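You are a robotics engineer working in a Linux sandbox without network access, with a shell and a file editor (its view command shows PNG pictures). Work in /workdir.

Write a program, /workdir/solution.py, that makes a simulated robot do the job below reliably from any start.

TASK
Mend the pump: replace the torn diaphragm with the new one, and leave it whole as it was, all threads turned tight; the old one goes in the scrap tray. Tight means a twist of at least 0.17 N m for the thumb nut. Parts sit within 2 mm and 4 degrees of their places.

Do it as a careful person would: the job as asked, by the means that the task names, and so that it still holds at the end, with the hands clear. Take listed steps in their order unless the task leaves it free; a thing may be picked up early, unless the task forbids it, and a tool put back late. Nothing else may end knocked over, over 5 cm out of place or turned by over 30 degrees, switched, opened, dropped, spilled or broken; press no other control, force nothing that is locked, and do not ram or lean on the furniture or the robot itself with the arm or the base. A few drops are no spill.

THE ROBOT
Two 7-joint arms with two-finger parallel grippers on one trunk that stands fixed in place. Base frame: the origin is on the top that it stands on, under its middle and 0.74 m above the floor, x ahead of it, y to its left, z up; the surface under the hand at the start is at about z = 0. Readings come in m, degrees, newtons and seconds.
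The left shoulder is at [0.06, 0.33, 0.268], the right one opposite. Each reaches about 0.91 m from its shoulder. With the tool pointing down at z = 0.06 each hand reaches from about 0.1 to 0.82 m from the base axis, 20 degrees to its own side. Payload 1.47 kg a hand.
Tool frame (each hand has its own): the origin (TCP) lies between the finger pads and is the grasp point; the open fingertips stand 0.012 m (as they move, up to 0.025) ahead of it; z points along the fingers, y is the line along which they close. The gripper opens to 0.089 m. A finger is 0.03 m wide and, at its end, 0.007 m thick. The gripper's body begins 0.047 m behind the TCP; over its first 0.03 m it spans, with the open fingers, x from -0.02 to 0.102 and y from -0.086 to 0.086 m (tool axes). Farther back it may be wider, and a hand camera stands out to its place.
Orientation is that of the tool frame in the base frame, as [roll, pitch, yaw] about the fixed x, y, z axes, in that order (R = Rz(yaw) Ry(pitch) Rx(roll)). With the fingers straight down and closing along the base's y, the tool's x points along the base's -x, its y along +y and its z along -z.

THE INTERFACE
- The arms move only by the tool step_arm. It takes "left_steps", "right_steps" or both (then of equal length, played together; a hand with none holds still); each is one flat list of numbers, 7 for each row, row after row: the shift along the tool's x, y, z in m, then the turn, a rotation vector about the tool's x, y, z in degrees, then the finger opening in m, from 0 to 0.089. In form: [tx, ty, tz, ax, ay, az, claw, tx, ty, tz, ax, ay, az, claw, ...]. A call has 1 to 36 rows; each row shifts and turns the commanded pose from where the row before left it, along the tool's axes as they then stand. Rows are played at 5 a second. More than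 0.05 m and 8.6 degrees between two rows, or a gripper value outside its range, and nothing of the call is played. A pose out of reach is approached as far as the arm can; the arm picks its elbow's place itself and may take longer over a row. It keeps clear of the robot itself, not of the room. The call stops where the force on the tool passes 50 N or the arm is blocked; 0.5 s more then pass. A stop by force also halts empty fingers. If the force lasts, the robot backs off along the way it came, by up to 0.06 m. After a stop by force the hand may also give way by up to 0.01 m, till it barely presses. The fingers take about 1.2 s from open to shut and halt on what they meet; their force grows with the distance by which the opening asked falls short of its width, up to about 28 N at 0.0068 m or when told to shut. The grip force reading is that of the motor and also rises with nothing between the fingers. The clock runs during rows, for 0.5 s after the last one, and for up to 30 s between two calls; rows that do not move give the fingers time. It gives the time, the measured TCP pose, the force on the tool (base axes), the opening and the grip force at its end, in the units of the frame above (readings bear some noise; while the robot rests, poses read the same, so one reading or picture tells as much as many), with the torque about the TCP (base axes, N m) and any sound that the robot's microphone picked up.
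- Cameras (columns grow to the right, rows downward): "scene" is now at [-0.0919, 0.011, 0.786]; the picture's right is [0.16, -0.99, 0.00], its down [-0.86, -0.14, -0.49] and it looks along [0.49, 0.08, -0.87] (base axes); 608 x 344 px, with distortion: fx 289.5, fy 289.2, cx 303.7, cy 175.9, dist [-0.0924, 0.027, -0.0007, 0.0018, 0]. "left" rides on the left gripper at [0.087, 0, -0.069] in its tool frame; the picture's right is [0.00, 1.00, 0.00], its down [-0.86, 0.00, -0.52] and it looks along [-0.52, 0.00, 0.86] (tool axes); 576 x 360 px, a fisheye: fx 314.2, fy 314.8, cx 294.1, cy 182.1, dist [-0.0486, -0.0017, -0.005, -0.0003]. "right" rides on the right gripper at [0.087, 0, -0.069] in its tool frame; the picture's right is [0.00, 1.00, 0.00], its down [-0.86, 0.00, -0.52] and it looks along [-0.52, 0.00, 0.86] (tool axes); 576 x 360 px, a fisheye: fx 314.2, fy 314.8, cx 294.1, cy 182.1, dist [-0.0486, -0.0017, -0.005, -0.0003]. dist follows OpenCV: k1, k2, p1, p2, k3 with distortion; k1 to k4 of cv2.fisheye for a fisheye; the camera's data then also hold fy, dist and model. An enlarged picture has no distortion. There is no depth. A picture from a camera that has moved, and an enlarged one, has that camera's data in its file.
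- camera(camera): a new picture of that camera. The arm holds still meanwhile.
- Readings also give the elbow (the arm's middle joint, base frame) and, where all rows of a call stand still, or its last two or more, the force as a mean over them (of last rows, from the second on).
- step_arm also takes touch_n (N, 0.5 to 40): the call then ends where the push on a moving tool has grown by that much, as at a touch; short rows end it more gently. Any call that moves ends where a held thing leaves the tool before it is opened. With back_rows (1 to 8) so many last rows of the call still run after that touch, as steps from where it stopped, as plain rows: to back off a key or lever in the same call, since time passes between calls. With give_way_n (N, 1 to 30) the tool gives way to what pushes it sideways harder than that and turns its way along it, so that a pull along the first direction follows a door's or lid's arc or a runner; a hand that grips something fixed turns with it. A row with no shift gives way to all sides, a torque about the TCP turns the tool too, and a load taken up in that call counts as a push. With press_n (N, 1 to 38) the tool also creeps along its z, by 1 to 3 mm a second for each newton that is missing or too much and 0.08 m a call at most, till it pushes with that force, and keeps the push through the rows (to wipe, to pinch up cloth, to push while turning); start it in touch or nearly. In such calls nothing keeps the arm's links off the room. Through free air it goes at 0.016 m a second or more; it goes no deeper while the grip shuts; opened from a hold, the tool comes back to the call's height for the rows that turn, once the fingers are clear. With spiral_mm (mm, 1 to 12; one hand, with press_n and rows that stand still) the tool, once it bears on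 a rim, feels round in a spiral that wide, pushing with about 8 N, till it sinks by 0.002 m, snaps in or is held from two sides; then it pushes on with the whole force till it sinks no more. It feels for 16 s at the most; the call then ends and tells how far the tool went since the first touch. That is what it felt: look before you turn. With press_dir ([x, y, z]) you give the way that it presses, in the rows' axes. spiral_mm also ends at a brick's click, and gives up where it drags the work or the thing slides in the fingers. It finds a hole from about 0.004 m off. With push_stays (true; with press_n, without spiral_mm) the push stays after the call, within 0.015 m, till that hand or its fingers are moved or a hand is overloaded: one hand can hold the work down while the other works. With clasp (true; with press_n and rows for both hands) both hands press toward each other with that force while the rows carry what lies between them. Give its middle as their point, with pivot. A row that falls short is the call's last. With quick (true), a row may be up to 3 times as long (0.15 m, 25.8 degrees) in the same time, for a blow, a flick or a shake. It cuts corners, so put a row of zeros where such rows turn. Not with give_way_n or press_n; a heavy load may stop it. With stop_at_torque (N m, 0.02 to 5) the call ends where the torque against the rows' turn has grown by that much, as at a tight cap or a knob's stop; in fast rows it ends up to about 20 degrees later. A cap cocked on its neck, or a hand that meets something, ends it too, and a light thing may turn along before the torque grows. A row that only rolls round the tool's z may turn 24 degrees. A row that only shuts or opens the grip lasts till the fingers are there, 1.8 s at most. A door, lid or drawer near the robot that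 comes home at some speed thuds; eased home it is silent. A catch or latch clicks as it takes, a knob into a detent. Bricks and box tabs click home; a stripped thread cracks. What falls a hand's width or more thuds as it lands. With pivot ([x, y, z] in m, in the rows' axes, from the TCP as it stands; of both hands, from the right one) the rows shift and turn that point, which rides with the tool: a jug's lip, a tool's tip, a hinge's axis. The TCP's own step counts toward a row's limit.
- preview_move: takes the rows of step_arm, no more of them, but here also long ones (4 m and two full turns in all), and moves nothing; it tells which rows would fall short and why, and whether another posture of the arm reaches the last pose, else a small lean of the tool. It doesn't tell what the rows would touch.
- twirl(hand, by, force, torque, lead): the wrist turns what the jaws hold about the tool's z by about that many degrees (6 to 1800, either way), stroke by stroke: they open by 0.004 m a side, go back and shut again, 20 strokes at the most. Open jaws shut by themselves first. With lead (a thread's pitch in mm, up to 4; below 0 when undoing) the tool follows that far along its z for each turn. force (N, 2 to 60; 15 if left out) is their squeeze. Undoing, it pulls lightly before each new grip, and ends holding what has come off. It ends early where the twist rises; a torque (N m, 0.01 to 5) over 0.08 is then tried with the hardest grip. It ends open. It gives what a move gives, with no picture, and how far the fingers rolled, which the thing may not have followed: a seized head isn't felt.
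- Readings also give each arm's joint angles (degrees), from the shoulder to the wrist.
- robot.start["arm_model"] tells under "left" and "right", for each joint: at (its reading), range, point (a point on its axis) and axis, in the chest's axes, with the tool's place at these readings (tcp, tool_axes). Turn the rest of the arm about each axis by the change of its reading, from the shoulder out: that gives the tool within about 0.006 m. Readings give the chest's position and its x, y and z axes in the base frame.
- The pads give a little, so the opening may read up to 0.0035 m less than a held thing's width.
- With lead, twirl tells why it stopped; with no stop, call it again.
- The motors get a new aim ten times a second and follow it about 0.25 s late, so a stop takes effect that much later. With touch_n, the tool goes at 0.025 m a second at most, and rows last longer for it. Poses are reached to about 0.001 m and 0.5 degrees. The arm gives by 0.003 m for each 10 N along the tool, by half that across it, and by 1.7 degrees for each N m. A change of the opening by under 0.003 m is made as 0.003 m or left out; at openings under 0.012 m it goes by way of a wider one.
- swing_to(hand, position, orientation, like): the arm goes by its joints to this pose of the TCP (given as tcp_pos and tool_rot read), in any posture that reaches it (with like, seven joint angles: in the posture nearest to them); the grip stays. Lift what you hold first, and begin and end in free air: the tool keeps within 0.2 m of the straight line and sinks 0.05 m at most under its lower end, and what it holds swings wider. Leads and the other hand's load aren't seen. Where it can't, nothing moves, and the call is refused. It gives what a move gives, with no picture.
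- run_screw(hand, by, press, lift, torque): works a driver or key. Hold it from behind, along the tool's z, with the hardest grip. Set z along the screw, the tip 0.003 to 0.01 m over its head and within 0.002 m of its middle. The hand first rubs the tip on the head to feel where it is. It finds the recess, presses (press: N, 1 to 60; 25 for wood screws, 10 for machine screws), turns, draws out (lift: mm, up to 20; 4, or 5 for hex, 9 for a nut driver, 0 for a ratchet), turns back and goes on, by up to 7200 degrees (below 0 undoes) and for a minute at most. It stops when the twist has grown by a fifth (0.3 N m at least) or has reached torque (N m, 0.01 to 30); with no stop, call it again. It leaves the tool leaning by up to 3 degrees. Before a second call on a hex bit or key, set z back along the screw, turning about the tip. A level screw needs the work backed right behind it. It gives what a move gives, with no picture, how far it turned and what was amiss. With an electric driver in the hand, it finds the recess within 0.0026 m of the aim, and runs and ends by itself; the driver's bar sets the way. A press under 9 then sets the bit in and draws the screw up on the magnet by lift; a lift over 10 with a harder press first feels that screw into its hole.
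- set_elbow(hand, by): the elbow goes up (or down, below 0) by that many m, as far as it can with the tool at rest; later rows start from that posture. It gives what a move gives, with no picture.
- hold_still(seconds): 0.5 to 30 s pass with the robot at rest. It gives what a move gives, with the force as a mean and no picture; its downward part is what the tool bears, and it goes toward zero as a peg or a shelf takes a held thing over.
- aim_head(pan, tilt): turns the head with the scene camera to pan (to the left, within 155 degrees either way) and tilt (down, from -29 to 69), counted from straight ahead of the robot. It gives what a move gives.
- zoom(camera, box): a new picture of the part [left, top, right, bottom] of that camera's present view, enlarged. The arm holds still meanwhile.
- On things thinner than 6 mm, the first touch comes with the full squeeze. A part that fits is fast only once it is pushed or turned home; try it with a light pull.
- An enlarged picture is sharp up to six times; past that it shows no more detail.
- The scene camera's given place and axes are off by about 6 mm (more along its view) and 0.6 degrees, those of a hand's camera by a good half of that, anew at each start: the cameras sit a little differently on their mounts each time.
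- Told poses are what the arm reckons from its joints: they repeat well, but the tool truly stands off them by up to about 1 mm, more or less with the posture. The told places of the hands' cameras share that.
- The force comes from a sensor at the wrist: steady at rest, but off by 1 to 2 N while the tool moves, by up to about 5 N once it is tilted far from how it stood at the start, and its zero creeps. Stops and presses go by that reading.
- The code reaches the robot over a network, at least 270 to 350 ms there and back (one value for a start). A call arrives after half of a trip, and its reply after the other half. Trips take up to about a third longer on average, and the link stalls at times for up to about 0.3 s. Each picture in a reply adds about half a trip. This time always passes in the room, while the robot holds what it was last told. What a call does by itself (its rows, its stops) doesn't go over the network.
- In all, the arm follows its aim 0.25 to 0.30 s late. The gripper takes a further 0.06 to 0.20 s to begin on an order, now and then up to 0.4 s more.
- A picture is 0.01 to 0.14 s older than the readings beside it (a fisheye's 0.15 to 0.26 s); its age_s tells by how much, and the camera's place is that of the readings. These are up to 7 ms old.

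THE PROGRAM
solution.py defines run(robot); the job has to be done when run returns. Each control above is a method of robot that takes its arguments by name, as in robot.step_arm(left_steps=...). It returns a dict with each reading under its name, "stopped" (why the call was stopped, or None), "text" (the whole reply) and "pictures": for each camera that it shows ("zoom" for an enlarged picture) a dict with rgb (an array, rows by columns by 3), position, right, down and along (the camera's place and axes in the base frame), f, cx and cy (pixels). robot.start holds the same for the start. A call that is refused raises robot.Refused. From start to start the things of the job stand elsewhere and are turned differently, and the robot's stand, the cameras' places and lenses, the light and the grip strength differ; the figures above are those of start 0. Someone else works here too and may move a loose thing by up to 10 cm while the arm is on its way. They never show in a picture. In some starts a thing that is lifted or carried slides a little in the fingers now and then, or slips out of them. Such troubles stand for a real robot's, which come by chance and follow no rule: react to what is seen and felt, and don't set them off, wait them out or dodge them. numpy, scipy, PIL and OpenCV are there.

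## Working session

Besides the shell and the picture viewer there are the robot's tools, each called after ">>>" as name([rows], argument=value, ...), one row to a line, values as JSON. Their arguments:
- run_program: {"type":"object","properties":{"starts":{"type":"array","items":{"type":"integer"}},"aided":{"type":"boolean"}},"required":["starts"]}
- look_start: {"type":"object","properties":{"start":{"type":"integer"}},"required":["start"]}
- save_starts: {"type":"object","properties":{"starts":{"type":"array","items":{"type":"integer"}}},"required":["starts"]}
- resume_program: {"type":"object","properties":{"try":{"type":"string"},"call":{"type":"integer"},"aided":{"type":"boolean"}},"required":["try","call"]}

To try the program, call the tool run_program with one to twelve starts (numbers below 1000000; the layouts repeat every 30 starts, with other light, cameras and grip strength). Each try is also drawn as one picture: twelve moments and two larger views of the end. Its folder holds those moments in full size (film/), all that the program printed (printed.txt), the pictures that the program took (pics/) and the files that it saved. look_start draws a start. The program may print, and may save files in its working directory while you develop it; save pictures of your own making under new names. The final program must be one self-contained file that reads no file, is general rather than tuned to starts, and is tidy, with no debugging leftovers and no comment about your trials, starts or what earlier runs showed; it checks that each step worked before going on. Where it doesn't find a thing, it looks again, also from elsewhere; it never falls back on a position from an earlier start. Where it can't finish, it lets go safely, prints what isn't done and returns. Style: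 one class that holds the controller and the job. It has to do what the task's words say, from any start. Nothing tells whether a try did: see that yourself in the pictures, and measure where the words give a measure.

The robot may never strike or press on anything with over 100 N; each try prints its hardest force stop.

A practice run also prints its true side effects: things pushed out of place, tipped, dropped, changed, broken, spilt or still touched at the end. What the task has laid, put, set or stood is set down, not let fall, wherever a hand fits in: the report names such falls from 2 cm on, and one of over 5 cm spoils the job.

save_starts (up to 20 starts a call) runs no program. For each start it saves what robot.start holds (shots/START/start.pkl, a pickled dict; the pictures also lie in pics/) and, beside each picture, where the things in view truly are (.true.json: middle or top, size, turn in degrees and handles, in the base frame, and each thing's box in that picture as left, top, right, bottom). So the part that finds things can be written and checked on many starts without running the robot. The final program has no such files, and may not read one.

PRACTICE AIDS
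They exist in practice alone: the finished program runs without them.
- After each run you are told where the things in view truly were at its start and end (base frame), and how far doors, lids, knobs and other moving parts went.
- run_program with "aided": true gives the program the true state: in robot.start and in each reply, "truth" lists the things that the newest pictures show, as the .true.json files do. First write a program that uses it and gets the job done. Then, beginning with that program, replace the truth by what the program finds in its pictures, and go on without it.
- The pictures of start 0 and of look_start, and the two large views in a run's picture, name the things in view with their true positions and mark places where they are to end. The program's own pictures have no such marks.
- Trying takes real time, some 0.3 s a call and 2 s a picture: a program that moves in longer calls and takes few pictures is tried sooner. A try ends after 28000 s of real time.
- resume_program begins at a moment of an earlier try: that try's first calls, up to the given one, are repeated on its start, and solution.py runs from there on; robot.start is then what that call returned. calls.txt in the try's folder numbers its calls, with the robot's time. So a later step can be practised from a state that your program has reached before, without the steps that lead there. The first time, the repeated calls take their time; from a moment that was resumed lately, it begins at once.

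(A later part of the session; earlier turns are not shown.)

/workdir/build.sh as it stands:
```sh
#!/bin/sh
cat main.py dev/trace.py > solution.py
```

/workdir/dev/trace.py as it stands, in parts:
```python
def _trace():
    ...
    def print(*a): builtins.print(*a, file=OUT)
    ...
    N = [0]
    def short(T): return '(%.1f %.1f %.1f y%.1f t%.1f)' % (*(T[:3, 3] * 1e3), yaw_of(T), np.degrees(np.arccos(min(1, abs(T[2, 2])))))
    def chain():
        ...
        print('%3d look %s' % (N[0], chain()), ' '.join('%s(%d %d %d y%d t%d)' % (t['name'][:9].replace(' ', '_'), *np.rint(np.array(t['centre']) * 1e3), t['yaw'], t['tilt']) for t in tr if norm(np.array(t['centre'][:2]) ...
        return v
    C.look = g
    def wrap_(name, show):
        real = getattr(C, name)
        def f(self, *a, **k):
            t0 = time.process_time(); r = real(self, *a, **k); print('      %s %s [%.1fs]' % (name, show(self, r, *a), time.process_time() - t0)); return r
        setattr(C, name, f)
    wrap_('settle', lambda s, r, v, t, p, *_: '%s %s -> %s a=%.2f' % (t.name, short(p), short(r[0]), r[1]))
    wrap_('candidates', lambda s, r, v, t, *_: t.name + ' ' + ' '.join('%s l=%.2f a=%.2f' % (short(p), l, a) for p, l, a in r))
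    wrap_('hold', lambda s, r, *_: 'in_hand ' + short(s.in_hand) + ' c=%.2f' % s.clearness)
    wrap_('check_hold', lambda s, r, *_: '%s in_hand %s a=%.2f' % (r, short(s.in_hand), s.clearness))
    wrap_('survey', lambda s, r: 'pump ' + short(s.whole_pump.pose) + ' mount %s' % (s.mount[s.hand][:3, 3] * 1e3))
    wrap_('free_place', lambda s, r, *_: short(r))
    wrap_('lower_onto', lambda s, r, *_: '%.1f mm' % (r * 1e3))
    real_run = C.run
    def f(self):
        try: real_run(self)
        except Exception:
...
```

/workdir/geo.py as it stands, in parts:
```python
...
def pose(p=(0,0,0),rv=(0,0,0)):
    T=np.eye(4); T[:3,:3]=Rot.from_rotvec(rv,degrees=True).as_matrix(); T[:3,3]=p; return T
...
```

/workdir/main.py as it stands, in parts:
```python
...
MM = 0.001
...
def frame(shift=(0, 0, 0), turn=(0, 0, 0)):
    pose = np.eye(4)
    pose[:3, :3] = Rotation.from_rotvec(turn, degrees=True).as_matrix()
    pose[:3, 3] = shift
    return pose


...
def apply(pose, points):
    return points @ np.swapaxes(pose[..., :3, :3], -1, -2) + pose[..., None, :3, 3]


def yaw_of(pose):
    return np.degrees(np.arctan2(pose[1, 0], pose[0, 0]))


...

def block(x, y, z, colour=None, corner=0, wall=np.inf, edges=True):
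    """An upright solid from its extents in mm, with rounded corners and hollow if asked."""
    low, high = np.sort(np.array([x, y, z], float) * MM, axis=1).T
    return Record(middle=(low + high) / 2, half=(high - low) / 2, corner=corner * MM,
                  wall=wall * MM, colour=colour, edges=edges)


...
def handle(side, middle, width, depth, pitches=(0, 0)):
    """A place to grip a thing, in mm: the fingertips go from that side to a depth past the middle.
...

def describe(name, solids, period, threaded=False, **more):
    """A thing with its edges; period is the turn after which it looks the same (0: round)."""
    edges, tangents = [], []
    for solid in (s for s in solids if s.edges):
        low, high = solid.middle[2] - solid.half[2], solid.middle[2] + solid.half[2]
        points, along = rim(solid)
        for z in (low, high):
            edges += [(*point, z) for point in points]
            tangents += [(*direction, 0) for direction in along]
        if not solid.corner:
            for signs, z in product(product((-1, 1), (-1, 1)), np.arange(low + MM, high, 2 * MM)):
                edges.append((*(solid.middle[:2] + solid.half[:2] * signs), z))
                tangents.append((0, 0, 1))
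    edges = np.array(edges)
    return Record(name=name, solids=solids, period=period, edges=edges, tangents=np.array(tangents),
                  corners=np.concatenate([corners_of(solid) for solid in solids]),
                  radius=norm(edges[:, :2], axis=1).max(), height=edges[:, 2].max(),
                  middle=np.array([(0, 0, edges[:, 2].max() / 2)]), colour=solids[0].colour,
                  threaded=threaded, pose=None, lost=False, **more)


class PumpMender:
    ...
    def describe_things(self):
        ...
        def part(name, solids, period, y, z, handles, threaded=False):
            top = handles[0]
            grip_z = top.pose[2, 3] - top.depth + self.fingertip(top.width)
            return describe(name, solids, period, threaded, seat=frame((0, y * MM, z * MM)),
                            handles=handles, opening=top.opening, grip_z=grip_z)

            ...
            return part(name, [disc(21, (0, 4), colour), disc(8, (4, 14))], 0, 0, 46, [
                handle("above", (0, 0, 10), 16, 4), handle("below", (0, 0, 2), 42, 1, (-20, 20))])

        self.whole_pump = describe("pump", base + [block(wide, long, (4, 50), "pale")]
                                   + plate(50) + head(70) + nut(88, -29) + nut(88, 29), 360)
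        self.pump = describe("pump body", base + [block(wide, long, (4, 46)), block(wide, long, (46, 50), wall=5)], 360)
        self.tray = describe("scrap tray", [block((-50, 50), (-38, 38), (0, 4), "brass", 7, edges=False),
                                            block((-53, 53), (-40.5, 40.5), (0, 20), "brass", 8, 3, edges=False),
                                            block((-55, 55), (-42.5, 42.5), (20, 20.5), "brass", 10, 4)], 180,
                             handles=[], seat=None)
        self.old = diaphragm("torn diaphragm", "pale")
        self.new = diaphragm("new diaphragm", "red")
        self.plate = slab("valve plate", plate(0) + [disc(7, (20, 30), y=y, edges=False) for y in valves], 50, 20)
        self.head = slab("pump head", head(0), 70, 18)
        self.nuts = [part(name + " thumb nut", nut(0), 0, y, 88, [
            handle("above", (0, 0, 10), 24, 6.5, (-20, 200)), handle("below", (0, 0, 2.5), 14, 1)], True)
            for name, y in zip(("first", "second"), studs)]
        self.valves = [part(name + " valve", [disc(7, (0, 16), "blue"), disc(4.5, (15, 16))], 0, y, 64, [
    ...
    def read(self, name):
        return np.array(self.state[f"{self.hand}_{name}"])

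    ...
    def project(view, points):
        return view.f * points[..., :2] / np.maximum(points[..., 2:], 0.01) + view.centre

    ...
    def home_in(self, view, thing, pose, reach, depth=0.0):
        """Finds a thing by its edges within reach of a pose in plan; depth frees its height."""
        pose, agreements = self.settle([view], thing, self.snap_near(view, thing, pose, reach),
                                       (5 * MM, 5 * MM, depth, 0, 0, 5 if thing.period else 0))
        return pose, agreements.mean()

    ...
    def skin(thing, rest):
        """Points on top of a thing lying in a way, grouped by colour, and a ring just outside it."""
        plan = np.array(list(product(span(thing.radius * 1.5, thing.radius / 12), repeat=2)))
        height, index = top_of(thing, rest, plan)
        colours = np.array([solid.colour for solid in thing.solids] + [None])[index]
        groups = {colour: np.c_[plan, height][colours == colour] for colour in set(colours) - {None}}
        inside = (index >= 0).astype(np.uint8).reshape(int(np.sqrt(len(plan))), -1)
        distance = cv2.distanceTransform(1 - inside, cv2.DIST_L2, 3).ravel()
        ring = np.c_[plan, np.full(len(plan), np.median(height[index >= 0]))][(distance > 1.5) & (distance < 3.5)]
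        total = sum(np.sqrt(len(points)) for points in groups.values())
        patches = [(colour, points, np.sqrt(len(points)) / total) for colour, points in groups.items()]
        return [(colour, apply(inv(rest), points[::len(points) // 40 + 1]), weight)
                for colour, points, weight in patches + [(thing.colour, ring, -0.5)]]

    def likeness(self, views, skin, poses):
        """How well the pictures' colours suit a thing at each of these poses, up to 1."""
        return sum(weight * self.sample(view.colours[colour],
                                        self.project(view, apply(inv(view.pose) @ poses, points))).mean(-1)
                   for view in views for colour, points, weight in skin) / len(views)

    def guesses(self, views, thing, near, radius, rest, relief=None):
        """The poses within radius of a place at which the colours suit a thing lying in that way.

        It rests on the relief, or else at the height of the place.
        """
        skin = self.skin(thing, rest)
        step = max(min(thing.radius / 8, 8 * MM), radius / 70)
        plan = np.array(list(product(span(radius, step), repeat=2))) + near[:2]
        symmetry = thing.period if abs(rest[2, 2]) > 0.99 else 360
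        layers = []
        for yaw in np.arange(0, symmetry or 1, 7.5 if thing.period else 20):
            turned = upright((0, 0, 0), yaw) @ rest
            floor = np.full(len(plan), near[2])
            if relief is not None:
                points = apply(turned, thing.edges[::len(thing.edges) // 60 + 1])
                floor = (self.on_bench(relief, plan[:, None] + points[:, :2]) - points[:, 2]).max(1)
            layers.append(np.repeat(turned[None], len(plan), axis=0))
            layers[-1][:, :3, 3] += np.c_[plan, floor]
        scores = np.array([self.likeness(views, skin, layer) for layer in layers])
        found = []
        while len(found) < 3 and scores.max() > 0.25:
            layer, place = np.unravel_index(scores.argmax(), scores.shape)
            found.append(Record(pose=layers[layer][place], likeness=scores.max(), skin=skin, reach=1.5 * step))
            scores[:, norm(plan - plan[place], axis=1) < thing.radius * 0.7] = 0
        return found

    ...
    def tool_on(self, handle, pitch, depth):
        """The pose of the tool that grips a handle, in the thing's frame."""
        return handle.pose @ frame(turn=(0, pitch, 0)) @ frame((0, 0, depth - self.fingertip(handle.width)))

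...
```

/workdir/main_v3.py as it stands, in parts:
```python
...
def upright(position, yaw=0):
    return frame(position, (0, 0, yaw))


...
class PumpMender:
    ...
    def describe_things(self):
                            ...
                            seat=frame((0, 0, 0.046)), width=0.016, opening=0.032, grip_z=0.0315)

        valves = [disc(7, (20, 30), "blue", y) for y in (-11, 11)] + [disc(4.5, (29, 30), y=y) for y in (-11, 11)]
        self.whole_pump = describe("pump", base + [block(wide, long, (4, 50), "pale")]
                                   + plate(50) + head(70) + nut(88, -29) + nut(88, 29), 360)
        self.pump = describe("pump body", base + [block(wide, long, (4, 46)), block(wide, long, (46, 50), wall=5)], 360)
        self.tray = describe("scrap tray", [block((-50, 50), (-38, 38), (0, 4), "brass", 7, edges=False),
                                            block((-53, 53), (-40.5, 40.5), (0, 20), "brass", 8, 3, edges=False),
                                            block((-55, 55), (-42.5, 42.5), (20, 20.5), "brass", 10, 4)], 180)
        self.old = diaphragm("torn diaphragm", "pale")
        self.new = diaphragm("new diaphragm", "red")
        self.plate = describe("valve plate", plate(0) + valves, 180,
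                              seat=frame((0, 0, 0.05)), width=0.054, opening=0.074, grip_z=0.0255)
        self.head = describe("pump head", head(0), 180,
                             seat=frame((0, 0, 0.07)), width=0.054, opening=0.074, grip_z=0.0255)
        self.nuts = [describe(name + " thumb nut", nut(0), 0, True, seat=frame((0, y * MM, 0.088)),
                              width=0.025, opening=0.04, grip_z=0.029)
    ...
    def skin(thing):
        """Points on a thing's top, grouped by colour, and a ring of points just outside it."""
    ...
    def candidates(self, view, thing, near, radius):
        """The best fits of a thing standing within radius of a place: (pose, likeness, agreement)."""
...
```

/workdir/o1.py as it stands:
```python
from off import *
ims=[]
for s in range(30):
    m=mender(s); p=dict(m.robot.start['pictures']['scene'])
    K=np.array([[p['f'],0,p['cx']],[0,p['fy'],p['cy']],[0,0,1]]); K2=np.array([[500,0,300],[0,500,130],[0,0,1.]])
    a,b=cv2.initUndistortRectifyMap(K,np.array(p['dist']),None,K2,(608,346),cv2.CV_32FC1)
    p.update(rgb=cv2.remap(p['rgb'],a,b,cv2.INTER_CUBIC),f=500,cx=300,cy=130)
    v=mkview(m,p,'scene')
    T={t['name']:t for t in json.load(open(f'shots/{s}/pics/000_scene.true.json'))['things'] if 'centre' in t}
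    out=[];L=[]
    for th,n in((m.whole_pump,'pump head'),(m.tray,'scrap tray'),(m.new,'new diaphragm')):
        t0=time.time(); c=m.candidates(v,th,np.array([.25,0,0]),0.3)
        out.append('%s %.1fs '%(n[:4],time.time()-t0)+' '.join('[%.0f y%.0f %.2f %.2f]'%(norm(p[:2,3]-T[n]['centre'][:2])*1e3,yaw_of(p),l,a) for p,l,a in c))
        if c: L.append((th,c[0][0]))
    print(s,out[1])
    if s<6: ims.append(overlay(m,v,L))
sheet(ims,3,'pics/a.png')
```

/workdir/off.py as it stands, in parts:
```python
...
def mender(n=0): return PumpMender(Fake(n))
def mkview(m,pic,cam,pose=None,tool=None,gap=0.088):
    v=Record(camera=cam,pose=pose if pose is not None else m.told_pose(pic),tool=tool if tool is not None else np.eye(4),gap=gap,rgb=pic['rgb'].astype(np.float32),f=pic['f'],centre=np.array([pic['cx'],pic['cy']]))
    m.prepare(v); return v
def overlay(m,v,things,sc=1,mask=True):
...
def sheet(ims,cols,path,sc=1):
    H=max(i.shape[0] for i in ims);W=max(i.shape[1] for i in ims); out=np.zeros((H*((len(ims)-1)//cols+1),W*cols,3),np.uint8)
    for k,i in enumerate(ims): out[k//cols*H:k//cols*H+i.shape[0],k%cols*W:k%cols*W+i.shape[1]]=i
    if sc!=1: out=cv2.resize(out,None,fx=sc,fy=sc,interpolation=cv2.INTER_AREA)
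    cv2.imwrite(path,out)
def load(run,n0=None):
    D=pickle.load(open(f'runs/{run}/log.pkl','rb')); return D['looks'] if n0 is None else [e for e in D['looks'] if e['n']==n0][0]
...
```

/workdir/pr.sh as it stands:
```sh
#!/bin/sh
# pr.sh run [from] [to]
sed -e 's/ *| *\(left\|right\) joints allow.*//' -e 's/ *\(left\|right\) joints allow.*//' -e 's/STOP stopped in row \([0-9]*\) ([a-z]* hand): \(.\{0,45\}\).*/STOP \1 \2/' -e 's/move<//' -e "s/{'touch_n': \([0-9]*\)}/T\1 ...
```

```bash
cd /workdir && python - <<'EOF'
import re
s=open('dev/trace.py').read()
s=s.replace("""    wrap_('settle', lambda s, r, v, t, p, *_: '%s %s -> %s a=%.2f' % (t.name, short(p), short(r[0]), r[1]))
    wrap_('candidates', lambda s, r, v, t, *_: t.name + ' ' + ' '.join('%s l=%.2f a=%.2f' % (short(p), l, a) for p, l, a in r))
""","""    wrap_('home_in', lambda s, r, v, t, p, *_: '%s %s -> %s a=%.2f' % (t.name, short(p), short(r[0]), r[1]))
    wrap_('find', lambda s, r, v, t, *_: '%s %s %s' % (t.name, r, short(t.pose) if r else ''))
    wrap_('recognise', lambda s, r, v, t, near, *_: '%s views %d near %s %s %s' % (t.name, len(v), near * 1e3, r, short(t.pose) if r else ''))
    wrap_('grips', lambda s, r, t, *_: '%s %d ' % (t.name, len(r)) + ' '.join('%s%s %s c=%.2f' % (g.handle.side, '*' * int(g.plain), short(g.tool), g.cost) for g in r[:3]))
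""")
s=s.replace("np.degrees(np.arccos(min(1, abs(T[2, 2])))))","np.degrees(np.arccos(np.clip(T[2, 2], -1, 1))))")
open('dev/trace.py','w').write(s)
s=open('o1.py').read()
s=s.replace("""t0=time.time(); c=m.candidates(v,th,np.array([.25,0,0]),0.3)
        out.append('%s %.1fs '%(n[:4],time.time()-t0)+' '.join('[%.0f y%.0f %.2f %.2f]'%(norm(p[:2,3]-T[n]['centre'][:2])*1e3,yaw_of(p),l,a) for p,l,a in c))
        if c: L.append((th,c[0][0]))
    print(s,out[1])""","""t0=time.time(); c=[]
        for g in m.guesses([v],th,np.array([.25,0,0]),0.3,np.eye(4)):
            p,a=m.home_in(v,th,g.pose,g.reach); c.append((p,m.likeness([v],g.skin,p),a))
        c.sort(key=lambda e:-e[1]-e[2])
        out.append('%s %.1fs '%(n[:4],time.time()-t0)+' '.join('[%.0f y%.0f %.2f %.2f]'%(norm(p[:2,3]-T[n]['centre'][:2])*1e3,yaw_of(p),l,a) for p,l,a in c[:2]))
        if c: L.append((th,c[0][0]))
    print(s,' | '.join(out))""")
open('o1.py','w').write(s)
EOF
time python o1.py
```

```text
0 pump 1.8s [5 y-0 0.67 0.55] [196 y-12 0.31 0.25] | scra 0.4s [8 y71 1.00 0.51] [29 y20 0.67 0.20] | new  0.1s [3 y0 0.88 0.61] [13 y0 0.22 0.23]
1 pump 1.7s [1 y0 0.66 0.54] [304 y-13 0.38 0.26] | scra 0.4s [5 y90 0.91 0.46] [36 y39 0.72 0.17] | new  0.1s [3 y0 0.87 0.60] [13 y0 0.34 0.19]
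2 pump 1.7s [10 y-0 0.61 0.53] [278 y1 0.45 0.17] | scra 0.5s [7 y22 0.95 0.53] [20 y163 0.51 0.17] | new  0.1s [11 y0 0.82 0.57] [18 y0 0.27 0.22]
3 pump 1.7s [11 y0 0.58 0.57] [211 y-91 0.37 0.25] | scra 0.4s [11 y90 0.94 0.51] [16 y46 0.73 0.18] | new  0.1s [11 y0 0.81 0.57] [11 y0 0.78 0.53]
4 pump 1.7s [8 y-0 0.60 0.55] [306 y-13 0.47 0.17] | scra 0.4s [10 y74 0.99 0.50] [32 y-2 0.65 0.25] | new  0.1s [7 y0 0.77 0.60] [9 y0 0.27 0.24]
5 pump 1.5s [6 y-0 0.59 0.53] [259 y-12 0.51 0.17] | scra 0.4s [4 y169 0.94 0.44] [26 y115 0.45 0.17] | new  0.1s [6 y0 0.76 0.57] [20 y0 0.20 0.26]
6 pump 1.7s [20 y1 0.62 0.52] [256 y-17 0.47 0.15] | scra 0.5s [17 y90 0.81 0.59] [34 y39 0.62 0.18] | new  0.1s [19 y0 0.85 0.64] [6 y0 0.32 0.21]
7 pump 1.6s [8 y1 0.61 0.59] [309 y-10 0.47 0.13] | scra 0.5s [10 y-0 0.67 0.38] [54 y180 0.49 0.31] | new  0.1s [8 y0 0.86 0.63] [11 y0 0.25 0.23]
8 pump 1.6s [16 y0 0.59 0.55] [239 y-4 0.54 0.16] | scra 0.5s [13 y90 0.82 0.47] [36 y-5 0.71 0.18] | new  0.1s [17 y0 0.70 0.57] [7 y0 0.30 0.20]
9 pump 1.7s [12 y1 0.68 0.53] [328 y-10 0.41 0.12] | scra 0.4s [24 y174 0.91 0.28] [24 y46 0.74 0.17] | new  0.1s [12 y0 0.85 0.61] [19 y0 0.32 0.26]
10 pump 1.7s [15 y1 0.63 0.43] [310 y-12 0.46 0.19] | scra 0.5s [23 y-2 0.95 0.35] [40 y136 0.72 0.16] | new  0.1s [16 y0 0.78 0.54] [16 y0 0.77 0.53]
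11 pump 1.6s [9 y-0 0.67 0.60] [214 y-19 0.35 0.16] | scra 0.5s [8 y91 0.85 0.60] [47 y43 0.65 0.16] | new  0.1s [8 y0 0.85 0.61] [19 y0 0.21 0.21]
12 pump 1.8s [6 y0 0.69 0.57] [292 y-12 0.51 0.15] | scra 0.5s [9 y90 0.88 0.58] [61 y163 0.48 0.20] | new  0.1s [7 y0 0.90 0.65] [21 y0 0.25 0.26]
13 pump 1.7s [4 y-0 0.61 0.52] [232 y-2 0.38 0.28] | scra 0.4s [7 y-4 0.92 0.25] [35 y140 0.71 0.15] | new  0.1s [5 y0 0.78 0.51] [5 y0 0.75 0.47]
14 pump 1.7s [6 y0 0.67 0.54] [338 y-7 0.56 0.15] | scra 0.5s [4 y21 0.94 0.49] [40 y6 0.50 0.24] | new  0.1s [6 y0 0.77 0.56] [13 y0 0.36 0.15]
15 pump 1.8s [14 y-0 0.61 0.52] [296 y-18 0.46 0.17] | scra 0.5s [15 y90 0.77 0.66] [45 y179 0.52 0.33] | new  0.1s [15 y0 0.86 0.63] [14 y0 0.84 0.61]
16 pump 1.8s [11 y1 0.60 0.55] [331 y-7 0.39 0.30] | scra 0.5s [10 y91 0.86 0.55] [35 y-1 0.69 0.21] | new  0.1s [9 y0 0.69 0.53] [7 y0 0.67 0.45]
17 pump 1.9s [10 y1 0.68 0.54] [302 y-10 0.51 0.15] | scra 0.5s [10 y14 0.93 0.60] [69 y128 0.48 0.22] | new  0.1s [7 y0 0.88 0.67] [9 y0 0.25 0.24]
18 pump 1.6s [6 y-0 0.66 0.53] [249 y-14 0.38 0.14] | scra 0.4s [5 y60 0.93 0.39] [32 y3 0.62 0.22] | new  0.1s [8 y0 0.81 0.55] [15 y0 0.30 0.23]
19 pump 1.7s [13 y0 0.63 0.53] [251 y-13 0.44 0.13] | scra 0.4s [16 y91 0.95 0.49] [28 y38 0.66 0.18] | new  0.1s [12 y0 0.81 0.59] [27 y0 0.24 0.24]
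20 pump 1.7s [5 y0 0.72 0.43] [297 y-4 0.53 0.17] | scra 0.4s [7 y124 0.95 0.44] [43 y122 0.51 0.21] | new  0.1s [8 y0 0.86 0.58] [8 y0 0.86 0.58]
21 pump 1.7s [4 y0 0.65 0.57] [285 y-10 0.54 0.16] | scra 0.4s [5 y122 0.98 0.53] [35 y37 0.65 0.23] | new  0.1s [4 y0 0.87 0.59] [17 y0 0.33 0.27]
22 pump 1.5s [11 y0 0.63 0.59] [303 y-5 0.54 0.18] | scra 0.4s [13 y90 0.80 0.54] [29 y32 0.69 0.15] | new  0.1s [13 y0 0.86 0.61] [10 y0 0.40 0.15]
23 pump 1.7s [8 y-0 0.70 0.48] [313 y-12 0.44 0.18] | scra 0.4s [10 y-6 0.94 0.43] [43 y174 0.60 0.29] | new  0.1s [7 y0 0.86 0.62] [16 y0 0.25 0.24]
24 pump 1.7s [10 y1 0.62 0.53] [258 y-14 0.47 0.16] | scra 0.5s [10 y62 0.99 0.34] [23 y8 0.64 0.17] | new  0.1s [9 y0 0.70 0.54] [9 y0 0.67 0.48]
25 pump 1.5s [4 y0 0.63 0.57] [316 y-12 0.47 0.19] | scra 0.4s [6 y90 0.82 0.60] [64 y134 0.46 0.22] | new  0.1s [4 y0 0.74 0.61] [4 y0 0.74 0.60]
26 pump 1.6s [21 y0 0.65 0.42] [232 y-11 0.36 0.27] | scra 0.5s [23 y7 0.90 0.51] [15 y6 0.62 0.33] | new  0.1s [22 y0 0.83 0.60] [18 y0 0.24 0.21]
27 pump 1.7s [5 y-0 0.64 0.55] [257 y-4 0.41 0.24] | scra 0.5s [6 y90 0.83 0.50] [46 y-1 0.65 0.23] | new  0.1s [5 y0 0.88 0.62] [17 y0 0.22 0.24]
28 pump 1.6s [11 y0 0.63 0.54] [271 y-10 0.38 0.33] | scra 0.5s [10 y91 0.86 0.48] [48 y42 0.72 0.18] | new  0.1s [11 y0 0.69 0.51] [13 y0 0.55 0.15]
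29 pump 1.8s [8 y0 0.58 0.57] [294 y-7 0.39 0.31] | scra 0.5s [7 y91 0.85 0.56] [56 y180 0.53 0.32] | new  0.1s [9 y0 0.83 0.64] [18 y0 0.27 0.22]
real	1m8.647s
user	1m5.081s
sys	0m8.503s
```

```bash
cd /workdir && cat > o7.py <<'EOF'
from off import *
m=mender(0)
for t in m.things:
    print(t.name, 'r %.1f h %.1f'%(t.radius*1e3,t.height*1e3), len(t.edges), t.colour, getattr(t,'grip_z',None), getattr(t,'opening',None))
    for h in t.handles:
        T=m.tool_on(h,0,h.depth); print('   ',h.side,T[:3,3]*1e3,'x',T[:3,0],'y',T[:3,1],'z',T[:3,2], h.pitches[[0,-1]])
EOF
python o7.py; nproc; free -g
```

```text
pump body r 136.6 h 98.0 1208 slate None None
2
               total        used        free      shared  buff/cache   available
Mem:               3           0           3           0           0           3
Swap:              0           0           0Traceback (most recent call last):
  File "/workdir/o7.py", line 5, in <module>
    for h in t.handles:
             ^^^^^^^^^
AttributeError: 'types.SimpleNamespace' object has no attribute 'handles'
```

```bash
cd /workdir && python - <<'EOF'
s=open('main.py').read()
s=s.replace('def describe(name, solids, period, threaded=False, **more):','def describe(name, solids, period, threaded=False, handles=(), **more):')
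s=s.replace("threaded=threaded, pose=None, lost=False, **more)","threaded=threaded, handles=handles, pose=None, lost=False, **more)")
s=s.replace('''"brass", 10, 4)], 180,
                             handles=[], seat=None)''','''"brass", 10, 4)], 180)''')
s=s.replace('''describe(name, solids, period, threaded, seat=frame((0, y * MM, z * MM)),
                            handles=handles, opening=top.opening, grip_z=grip_z)''','''describe(name, solids, period, threaded, handles, seat=frame((0, y * MM, z * MM)),
                            opening=top.opening, grip_z=grip_z)''')
open('main.py','w').write(s)
EOF
sed -i 's/h.pitches\[\[0,-1\]\]/h.pitches[[0,-1]]/' o7.py; python o7.py
cat > o8.py <<'EOF'
from off import *
ims=[]
for s in (13,9,10,24,7,18):
    m=mender(s); p=dict(m.robot.start['pictures']['scene'])
    T={t['name']:t for t in json.load(open(f'shots/{s}/pics/000_scene.true.json'))['things'] if 'centre' in t}
    print(T['scrap tray'])
    K=np.array([[p['f'],0,p['cx']],[0,p['fy'],p['cy']],[0,0,1]]); K2=np.array([[500,0,300],[0,500,130],[0,0,1.]])
    a,b=cv2.initUndistortRectifyMap(K,np.array(p['dist']),None,K2,(608,346),cv2.CV_32FC1)
    p.update(rgb=cv2.remap(p['rgb'],a,b,cv2.INTER_CUBIC),f=500,cx=300,cy=130)
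    v=mkview(m,p,'scene'); th=m.tray
    g=m.guesses([v],th,np.array([.25,0,0]),0.3,np.eye(4))[0]
    pp,a=m.home_in(v,th,g.pose,g.reach); print(yaw_of(g.pose),g.pose[:3,3],yaw_of(pp),pp[:3,3],a)
    im=overlay(m,v,[(th,pp)],4); x,y=(m.project(v,apply(inv(v.pose),pp[None,:3,3]))[0]*4).astype(int)
    ims.append(im[max(y-200,0):y+200,max(x-200,0):x+200])
sheet(ims,3,'pics/a.png')
EOF
python o8.py
```

```text
pump body r 136.6 h 98.0 1208 slate None None
scrap tray r 65.5 h 20.5 388 brass None None
torn diaphragm r 21.0 h 14.0 232 pale 0.0314 0.032
    above [ 0.   0.  31.4] x [ 0. -1.  0.] y [-1. -0.  0.] z [-0. -0. -1.] [0 0]
    below [  0.       0.     -21.1143] x [ 0. -1.  0.] y [1. 0. 0.] z [0. 0. 1.] [-20  20]
new diaphragm r 21.0 h 14.0 232 red 0.0314 0.032
    above [ 0.   0.  31.4] x [ 0. -1.  0.] y [-1. -0.  0.] z [-0. -0. -1.] [0 0]
    below [  0.       0.     -21.1143] x [ 0. -1.  0.] y [1. 0. 0.] z [0. 0. 1.] [-20  20]
valve plate r 45.8 h 20.0 472 pale 0.0254 0.074
    above [ 0.   0.  25.4] x [ 0. -1.  0.] y [-1. -0.  0.] z [-0. -0. -1.] [-20  60]
    below [  0.   22.  -11.4] x [ 0. -1.  0.] y [1. 0. 0.] z [0. 0. 1.] [-20  20]
    beside [ 2.4  0.  10. ] x [ 0. -1.  0.] y [0. 0. 1.] z [-1. -0.  0.] [0 0]
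pump head r 45.8 h 18.0 484 dark 0.0254 0.074
    above [ 0.   0.  25.4] x [ 0. -1.  0.] y [-1. -0.  0.] z [-0. -0. -1.] [-20  60]
    below [  0.   22.  -12.4] x [ 0. -1.  0.] y [1. 0. 0.] z [0. 0. 1.] [-20  20]
    beside [2.4 0.  9. ] x [ 0. -1.  0.] y [0. 0. 1.] z [-1. -0.  0.] [0 0]
first thumb nut r 12.5 h 15.0 192 brass 0.0289 0.04
    above [ 0.   0.  28.9] x [ 0. -1.  0.] y [-1. -0.  0.] z [-0. -0. -1.] [-20 200]
    below [  0.    0.  -21.9] x [ 0. -1.  0.] y [1. 0. 0.] z [0. 0. 1.] [0 0]
second thumb nut r 12.5 h 15.0 192 brass 0.0289 0.04
    above [ 0.   0.  28.9] x [ 0. -1.  0.] y [-1. -0.  0.] z [-0. -0. -1.] [-20 200]
    below [  0.    0.  -21.9] x [ 0. -1.  0.] y [1. 0. 0.] z [0. 0. 1.] [0 0]
first valve r 7.0 h 16.0 96 blue 0.0334 0.03
    above [ 0.   0.  33.4] x [ 0. -1.  0.] y [-1. -0.  0.] z [-0. -0. -1.] [-20 100]
    below [  0.    0.  -20.4] x [ 0. -1.  0.] y [1. 0. 0.] z [0. 0. 1.] [0 0]
second valve r 7.0 h 16.0 96 blue 0.0334 0.03
    above [ 0.   0.  33.4] x [ 0. -1.  0.] y [-1. -0.  0.] z [-0. -0. -1.] [-20 100]
    below [  0.    0.  -20.4] x [ 0. -1.  0.] y [1. 0. 0.] z [0. 0. 1.] [0 0]
{'name': 'scrap tray', 'centre': [0.368, -0.175, 0.011], 'size': [0.11, 0.085, 0.022], 'yaw': -90.0, 'tilt': 0, 'foot_top_z': [0.0, 0.022], 'box': [310, 165, 343, 191]}
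0.0 [ 0.37  -0.184  0.   ] -4.097291090558361 [ 0.3716 -0.1814 -0.    ] 0.2493525530075809
{'name': 'scrap tray', 'centre': [0.368, -0.275, 0.011], 'size': [0.11, 0.085, 0.022], 'yaw': -90.0, 'tilt': 0, 'foot_top_z': [0.0, 0.022], 'box': [315, 129, 357, 162]}
165.0 [ 0.37  -0.256  0.   ] 173.80958880555542 [ 0.3723 -0.2519 -0.    ] 0.27699306635649107
{'name': 'scrap tray', 'centre': [0.368, -0.225, 0.011], 'size': [0.11, 0.085, 0.022], 'yaw': -90.0, 'tilt': 0, 'foot_top_z': [0.0, 0.022], 'box': [359, 157, 390, 179]}
0.0 [ 0.386 -0.24   0.   ] -1.915193012499905 [ 0.3855 -0.2392 -0.    ] 0.3546115551262491
{'name': 'scrap tray', 'centre': [0.144, -0.007, 0.011], 'size': [0.11, 0.085, 0.022], 'yaw': 61.0, 'tilt': 0, 'foot_top_z': [0.0, 0.022], 'box': [303, 201, 342, 238]}
59.99999999999999 [0.146 0.008 0.   ] 61.97301133688604 [0.1469 0.0029 0.    ] 0.34095275890524296
{'name': 'scrap tray', 'centre': [0.368, -0.125, 0.011], 'size': [0.11, 0.085, 0.022], 'yaw': -90.0, 'tilt': 0, 'foot_top_z': [0.0, 0.022], 'box': [289, 136, 329, 168]}
0.0 [ 0.37  -0.128  0.   ] -0.18355322868095986 [ 0.3737 -0.1163  0.    ] 0.38108892685732154
{'name': 'scrap tray', 'centre': [0.164, 0.054, 0.011], 'size': [0.11, 0.085, 0.022], 'yaw': -120.0, 'tilt': 0, 'foot_top_z': [0.0, 0.022], 'box': [239, 214, 280, 249]}
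59.99999999999999 [0.162 0.064 0.   ] 59.53155746570353 [ 0.1595  0.0551 -0.    ] 0.39184437104422115
```

View /workdir/pics/a.png

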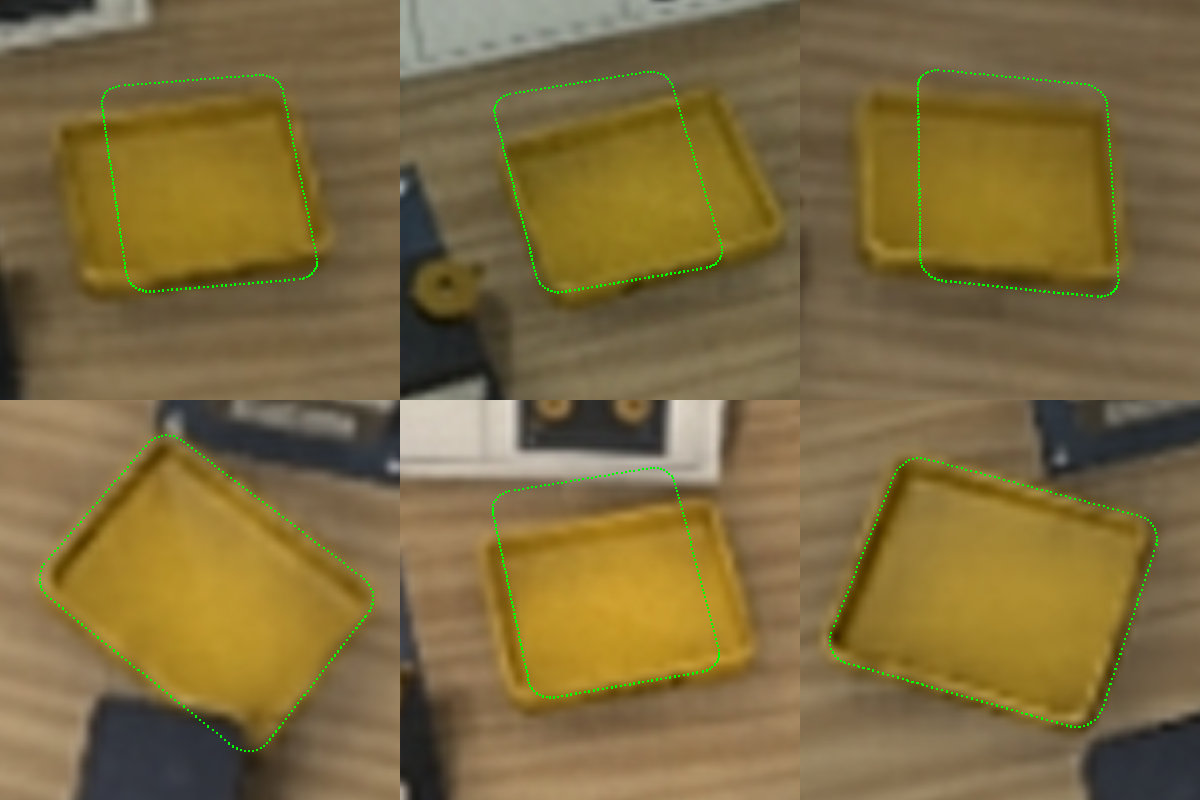

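```bash
cd /workdir && cat > o8.py <<'EOF'
from off import *
ims=[]
for s in (13,):
    m=mender(s); p=dict(m.robot.start['pictures']['scene'])
    K=np.array([[p['f'],0,p['cx']],[0,p['fy'],p['cy']],[0,0,1]]); K2=np.array([[500,0,300],[0,500,130],[0,0,1.]])
    a,b=cv2.initUndistortRectifyMap(K,np.array(p['dist']),None,K2,(608,346),cv2.CV_32FC1)
    p.update(rgb=cv2.remap(p['rgb'],a,b,cv2.INTER_CUBIC),f=500,cx=300,cy=130)
    v=mkview(m,p,'scene'); th=m.tray
    sk=m.skin(th,np.eye(4))
    for c,pts,w in sk: print(c,w,len(pts)); print((pts*1e3).round().T)
    for yaw in (0,90):
        print(yaw,max((m.likeness([v],sk,upright((x,y,0),yaw)),x,y) for x in np.arange(.35,.39,.002) for y in np.arange(-.2,-.16,.002)))
EOF
python o8.py; grep -n "def candidates" -A42 main_v3.py
```

```text
brass 1.0 36
[[-49. -49. -44. -44. -38. -38. -33. -33. -27. -27. -22. -22. -16. -16. -11.  -5.  -5.   0.   0.   5.   5.  11.  11.  16.  16.  22.  22.  27.  27.  33.  38.  38.  44.  44.  49.  49.]
 [-38.   5. -33.  11. -27.  16. -22.  22. -16.  27. -11.  33.  -5.  38.   0. -38.   5. -33.  11. -27.  16. -22.  22. -16.  27. -11.  33.  -5.  38.   0. -38.   5. -33.  11. -27.  16.]
 [ 20.   4.   4.   4.   4.   4.   4.   4.   4.   4.   4.   4.   4.  20.   4.  20.   4.   4.   4.   4.   4.   4.   4.   4.   4.   4.   4.   4.  20.   4.  20.   4.   4.   4.   4.   4.]]
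brass -0.5 39
[[-65. -65. -65. -65. -65. -60. -60. -60. -60. -55. -49. -44. -38. -33. -27. -22. -16. -11.  -5.   0.   5.  11.  16.  22.  27.  33.  38.  44.  49.  55.  60.  60.  60.  60.  60.  65.  65.  65.  65.]
 [-44. -22.   0.  22.  44. -33. -11.  11.  33. -55. -55. -55. -55. -55. -55. -55. -55. -55. -55. -55. -55. -55. -55. -55. -55. -55. -55. -55. -55. -55. -49. -27.  -5.  16.  38. -38. -16.   5.  27.]
 [  4.   4.   4.   4.   4.   4.   4.   4.   4.   4.   4.   4.   4.   4.   4.   4.   4.   4.   4.   4.   4.   4.   4.   4.   4.   4.   4.   4.   4.   4.   4.   4.   4.   4.   4.   4.   4.   4.   4.]]
0 (np.float64(0.9674700711620972), np.float64(0.372), np.float64(-0.184))
90 (np.float64(0.9709032028913498), np.float64(0.372), np.float64(-0.176))
529:    def candidates(self, view, thing, near, radius):
530-        """The best fits of a thing standing within radius of a place: (pose, likeness, agreement)."""
531-        skin = self.skin(thing)
532-        step = max(min(thing.radius / 8, 8 * MM), radius / 70)
533-        plan = np.array(list(product(span(radius, step), repeat=2))) + near[:2]
534-        floor = self.on_bench(self.relief(thing, clutter=False), plan)
535-        poses = np.array([[upright((0, 0, 0), yaw)] * len(plan) for yaw in np.arange(0, thing.period or 1, 7.5)])
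536-        poses[..., :3, 3] = np.c_[plan, floor]
537-        scores = np.concatenate([self.likeness(view, skin, layer) for layer in poses])
538-        poses = poses.reshape(-1, 4, 4)
539-        found = []
540-        while len(found) < 3 and scores.max() > 0.25:
541-            rough = poses[scores.argmax()]
542-            scores[norm(poses[:, :2, 3] - rough[:2, 3], axis=1) < thing.radius * 0.7] = 0
543-            pose, agreement = self.home_in(view, thing, rough, 1.5 * step)
544-            found.append((pose, float(self.likeness(view, skin, pose)), agreement))
545-        return found
546-
547-    def find(self, view, thing, near, radius):
548-        """Updates a thing's pose from a picture. Returns whether it was seen."""
549-        found = [(likeness + agreement, pose) for pose, likeness, agreement
550-                 in self.candidates(view, thing, near, radius) if likeness > 0.35 and agreement > 0.25]
551-        twins = [nut for nut in self.nuts if nut is not thing and thing.threaded]
552-        found = [(score, pose) for score, pose in found
553-                 if all(norm(twin.pose[:3, 3] - pose[:3, 3]) > 0.015 for twin in twins)]
554-        if not found:
555-            return False
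556-        pose = max(found, key=lambda entry: entry[0])[1]
557-        if thing.period == 180 and thing.pose is not None and abs(wrap(yaw_of(pose) - yaw_of(thing.pose))) > 90:
558-            pose = pose @ frame(turn=(0, 0, 180))
559-        thing.pose = pose
560-        return True
561-
562-    # ------------------------------------------------------------------ room on the bench
563-
564-    @staticmethod
565-    def on_bench(grid, plan):
566-        cells = np.clip(np.rint((plan - BENCH[0, 0]) / CELL).astype(int), 0, np.array(grid.shape[::-1]) - 1)
567-        return grid[cells[..., 1], cells[..., 0]]
568-
569-    def relief(self, without, clutter=True):
570-        """The height of everything on the bench but one thing."""
571-        heights = self.clutter * clutter
```

```bash
cd /workdir && python - <<'EOF'
s=open('main.py').read()
s=s.replace('''def block(x, y, z,''','''def some(points, count):
    """An even scatter from among many points."""
    return points[(np.arange(count) * 0.618034 % 1 * len(points)).astype(int)]


def block(x, y, z,''')
s=s.replace("apply(inv(rest), points[::len(points) // 40 + 1])","apply(inv(rest), some(points, 55))")
s=s.replace("thing.edges[::len(thing.edges) // 60 + 1]","some(thing.edges, 89)")
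open('main.py','w').write(s)
EOF
python o1.py | cut -c1-175
```

```text
0 pump 2.6s [5 y-0 0.68 0.55] [221 y-20 0.36 0.13] | scra 0.6s [8 y71 0.95 0.51] [61 y79 0.44 0.26] | new  0.1s [3 y0 0.75 0.61] [12 y0 0.25 0.21]
1 pump 2.4s [1 y0 0.64 0.54] [298 y-24 0.35 0.21] | scra 0.6s [5 y90 0.89 0.46] [38 y92 0.52 0.40] | new  0.1s [3 y0 0.74 0.60] [9 y0 0.30 0.17]
2 pump 2.3s [10 y-0 0.62 0.53] [277 y-9 0.50 0.16] | scra 0.6s [7 y22 0.90 0.53] [24 y29 0.62 0.27] | new  0.1s [11 y0 0.75 0.57]
3 pump 2.4s [11 y0 0.61 0.57] [192 y-6 0.32 0.26] | scra 0.6s [11 y90 0.93 0.51] [23 y-3 0.61 0.24] | new  0.1s [11 y0 0.72 0.57] [11 y0 0.70 0.53]
4 pump 2.3s [8 y-0 0.63 0.55] [306 y-13 0.44 0.17] | scra 0.6s [10 y74 0.94 0.50] [32 y-2 0.56 0.25] | new  0.1s [7 y0 0.74 0.60] [7 y0 0.74 0.57]
5 pump 2.4s [6 y-0 0.60 0.53] [259 y-12 0.45 0.17] | scra 0.6s [4 y169 0.94 0.44] [34 y171 0.59 0.25] | new  0.1s [6 y0 0.65 0.57]
6 pump 2.4s [20 y0 0.60 0.52] [260 y-13 0.42 0.19] | scra 0.6s [17 y90 0.88 0.59] [51 y64 0.57 0.23] | new  0.1s [19 y0 0.78 0.64] [6 y0 0.17 0.21]
7 pump 2.4s [8 y0 0.62 0.58] [236 y-11 0.29 0.27] | scra 0.6s [7 y91 0.90 0.54] [42 y91 0.50 0.48] | new  0.1s [8 y0 0.76 0.63] [20 y0 0.21 0.19]
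8 pump 2.4s [16 y0 0.62 0.55] [261 y-7 0.48 0.17] | scra 0.6s [13 y90 0.89 0.47] [42 y90 0.51 0.47] | new  0.1s [17 y0 0.67 0.57] [18 y0 0.24 0.22]
9 pump 2.5s [12 y1 0.65 0.53] [334 y39 0.36 0.17] | scra 0.6s [14 y90 0.84 0.56] [50 y93 0.50 0.37] | new  0.1s [12 y0 0.81 0.61] [19 y0 0.17 0.26]
10 pump 2.5s [15 y1 0.60 0.43] [295 y-5 0.42 0.18] | scra 0.6s [14 y90 0.83 0.56] [49 y127 0.41 0.22] | new  0.1s [16 y0 0.71 0.54] [9 y0 0.45 0.13]
11 pump 2.6s [9 y-0 0.67 0.60] [366 y-26 0.34 0.19] | scra 0.6s [8 y91 0.87 0.60] [50 y-180 0.34 0.37] | new  0.1s [8 y0 0.75 0.61] [8 y0 0.75 0.59]
12 pump 2.8s [6 y0 0.68 0.57] [292 y-12 0.50 0.15] | scra 0.6s [9 y90 0.88 0.58] [44 y90 0.50 0.49] | new  0.1s [7 y0 0.77 0.65] [16 y0 0.20 0.22]
13 pump 2.5s [4 y-0 0.60 0.52] [229 y-13 0.35 0.19] | scra 0.6s [3 y91 0.85 0.54] [53 y-179 0.29 0.43] | new  0.1s [5 y0 0.72 0.51] [20 y0 0.28 0.20]
14 pump 2.5s [6 y0 0.65 0.54] [337 y-8 0.52 0.16] | scra 0.6s [4 y21 0.95 0.48] [34 y23 0.58 0.29] | new  0.1s [6 y0 0.70 0.56] [6 y0 0.70 0.53]
15 pump 2.5s [14 y-0 0.63 0.52] [315 y-5 0.47 0.18] | scra 0.7s [15 y90 0.87 0.66] [45 y179 0.40 0.33] | new  0.1s [15 y0 0.78 0.63] [14 y0 0.78 0.61]
16 pump 2.8s [11 y1 0.63 0.55] [259 y-83 0.39 0.18] | scra 0.6s [10 y91 0.90 0.55] [40 y91 0.52 0.46] | new  0.1s [9 y0 0.65 0.53] [8 y0 0.26 0.22]
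17 pump 2.7s [10 y1 0.65 0.54] [302 y-10 0.48 0.15] | scra 0.6s [10 y14 0.88 0.60] [29 y4 0.48 0.22] | new  0.1s [7 y0 0.80 0.67]
18 pump 2.4s [6 y-0 0.68 0.53] [151 y-176 0.33 0.15] | scra 0.6s [5 y60 0.91 0.39] [31 y60 0.67 0.22] | new  0.1s [8 y0 0.75 0.55] [15 y0 0.17 0.23]
19 pump 2.6s [13 y0 0.64 0.53] [251 y-13 0.41 0.13] | scra 0.6s [16 y91 0.93 0.49] [46 y90 0.54 0.43] | new  0.1s [12 y0 0.66 0.59]
20 pump 2.6s [5 y0 0.69 0.43] [292 y-13 0.43 0.14] | scra 0.6s [7 y124 0.95 0.44] [30 y124 0.62 0.27] | new  0.1s [8 y0 0.74 0.58] [21 y0 0.25 0.24]
21 pump 2.6s [4 y0 0.67 0.57] [285 y-10 0.50 0.16] | scra 0.6s [5 y122 0.94 0.53] [36 y118 0.54 0.29] | new  0.1s [4 y0 0.80 0.59] [17 y0 0.25 0.27]
22 pump 2.6s [11 y0 0.61 0.59] [298 y-15 0.45 0.17] | scra 0.6s [13 y90 0.86 0.54] [33 y12 0.55 0.16] | new  0.1s [13 y0 0.77 0.61] [10 y0 0.29 0.15]
23 pump 2.8s [8 y-0 0.69 0.48] [313 y-12 0.40 0.18] | scra 0.7s [10 y174 0.95 0.43] [43 y174 0.59 0.29] | new  0.1s [7 y0 0.75 0.62] [7 y0 0.75 0.61]
24 pump 2.6s [10 y1 0.62 0.53] [258 y-14 0.42 0.16] | scra 0.6s [10 y62 0.95 0.34] [43 y79 0.51 0.19] | new  0.1s [9 y0 0.64 0.54] [9 y0 0.60 0.48]
25 pump 2.5s [4 y0 0.60 0.57] [316 y-12 0.43 0.19] | scra 0.6s [6 y90 0.87 0.60] [39 y92 0.51 0.43] | new  0.1s [4 y0 0.69 0.61] [16 y0 0.25 0.18]
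26 pump 2.5s [21 y0 0.63 0.42] [234 y-20 0.32 0.21] | scra 0.6s [23 y7 0.91 0.51] [14 y177 0.66 0.27] | new  0.1s [22 y0 0.72 0.60] [17 y0 0.20 0.12]
27 pump 2.8s [5 y-0 0.63 0.55] [266 y-12 0.31 0.20] | scra 0.7s [6 y90 0.87 0.50] [35 y92 0.51 0.41] | new  0.1s [5 y0 0.78 0.62] [20 y0 0.16 0.20]
28 pump 2.6s [11 y0 0.62 0.54] [271 y-10 0.33 0.33] | scra 0.6s [10 y91 0.88 0.48] [30 y92 0.51 0.48] | new  0.1s [11 y0 0.66 0.51] [23 y0 0.23 0.16]
29 pump 2.6s [8 y0 0.60 0.57] [299 y-17 0.38 0.16] | scra 0.7s [7 y91 0.90 0.56] [56 y180 0.41 0.32] | new  0.1s [9 y0 0.73 0.64] [7 y0 0.27 0.20]
```

```bash
cd /workdir && ls runs | tail -22 | tr '\n' ' '; ls runs/018_start14; sed -n '1,3p;128,136p' runs/018_start14/calls.txt | cut -c1-150; W=150 ./pr.sh 018_start14 128 136; ls runs/022*; cat solution.py | head -30
```

```text
015_start1 015_start2 015_start3 015_start4 016_start3 017_start1 018_start10 018_start11 018_start12 018_start13 018_start14 018_start15 018_start3 018_start5 018_start6 018_start7 018_start8 018_start9 019_start14 020_start14 021_start14 022_start14 calls.txt
film
film.png
log.pkl
pics
printed.txt
solution.py
trace.txt
1 0.9 s step_arm
2 3.8 s step_arm
3 4.8 s step_arm
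128 287.5 s step_arm
129 289.6 s step_arm
130 291.8 s step_arm
131 294.9 s step_arm
132 295.6 s preview_move
133 297.9 s step_arm
134 300.0 s step_arm
135 302.1 s step_arm
136 303.4 s hold_still
128  287.5 l reach_down<take_from_pump<take (297.8 -79.5 118.6 y-90.0 t0.1) F[0.4, 0.2, 0.2] Tz0.00 g74.5/0 w-44   
129  289.6 l reach_down<take_from_pump<take (297.6 -79.9 94.9 y-89.5 t0.1) F[0.1, 0.3, 0.2] Tz0.00 g74.5/0 w-46 T5  
130  291.8 l jaws<grasp<take_from_pump (297.6 -79.9 95.1 y-89.5 t0.1) F[0.1, 0.1, 0.3] Tz0.00 g54.0/28 w-46   
      hold in_hand (-0.1 -0.6 25.1 y-89.7 t0.1) c=1.00 [0.0s]
131  294.9 l lift<draw_off<take_from_pump (297.7 -80.6 150.3 y-89.5 t0.1) F[0.1, 0.2, -0.6] Tz0.00 g54.0/28 w-40 T10  
      free_place (310.1 -283.8 0.0 y-0.3 t0.0) [0.4s]
133  297.9 l travel<carry_over<put_on_bench (304.9 -203.8 149.8 y-89.9 t0.1) F[0.0, 0.3, 0.2] Tz0.01 g14.7/1 w-46  STOP 5 the held thing left the tool
### The pump head has left the fingers.
134  300.0 l jaws<let_go<still_held (305.1 -203.8 149.9 y-89.9 t0.1) F[-0.1, 0.3, 0.1] Tz0.01 g73.5/0 w-46   
135  302.1 l travel<search<take (304.9 -203.7 249.8 y-89.8 t0.1) F[0.1, 0.2, 0.1] Tz0.00 g73.5/0 w-43   
calls.txt
film
film.png
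pics
printed.txt
solution.py
import numpy as np
def run(robot):
    def see(cam):
        r=robot.camera(camera=cam)
        print('  ',cam,[(t['name'][:9],t['centre'],t['yaw'],t['tilt']) for t in r['truth'] if 'head' in t['name']])
    def show(i,r): print(i,r['clock'],r['left_tcp_pos'],r['left_finger_gap'],r['stopped'],[l for l in r['text'].split('\n') if 'heard' in l]); return r['left_finger_gap']<0.04
    show(0,robot.step_arm(left_steps=[-0.01,-0.01,0,0,0,0,0.0]*10)); see('left')
    for i in range(2): show(i,robot.hold_still(seconds=1.5)); see('left')
```

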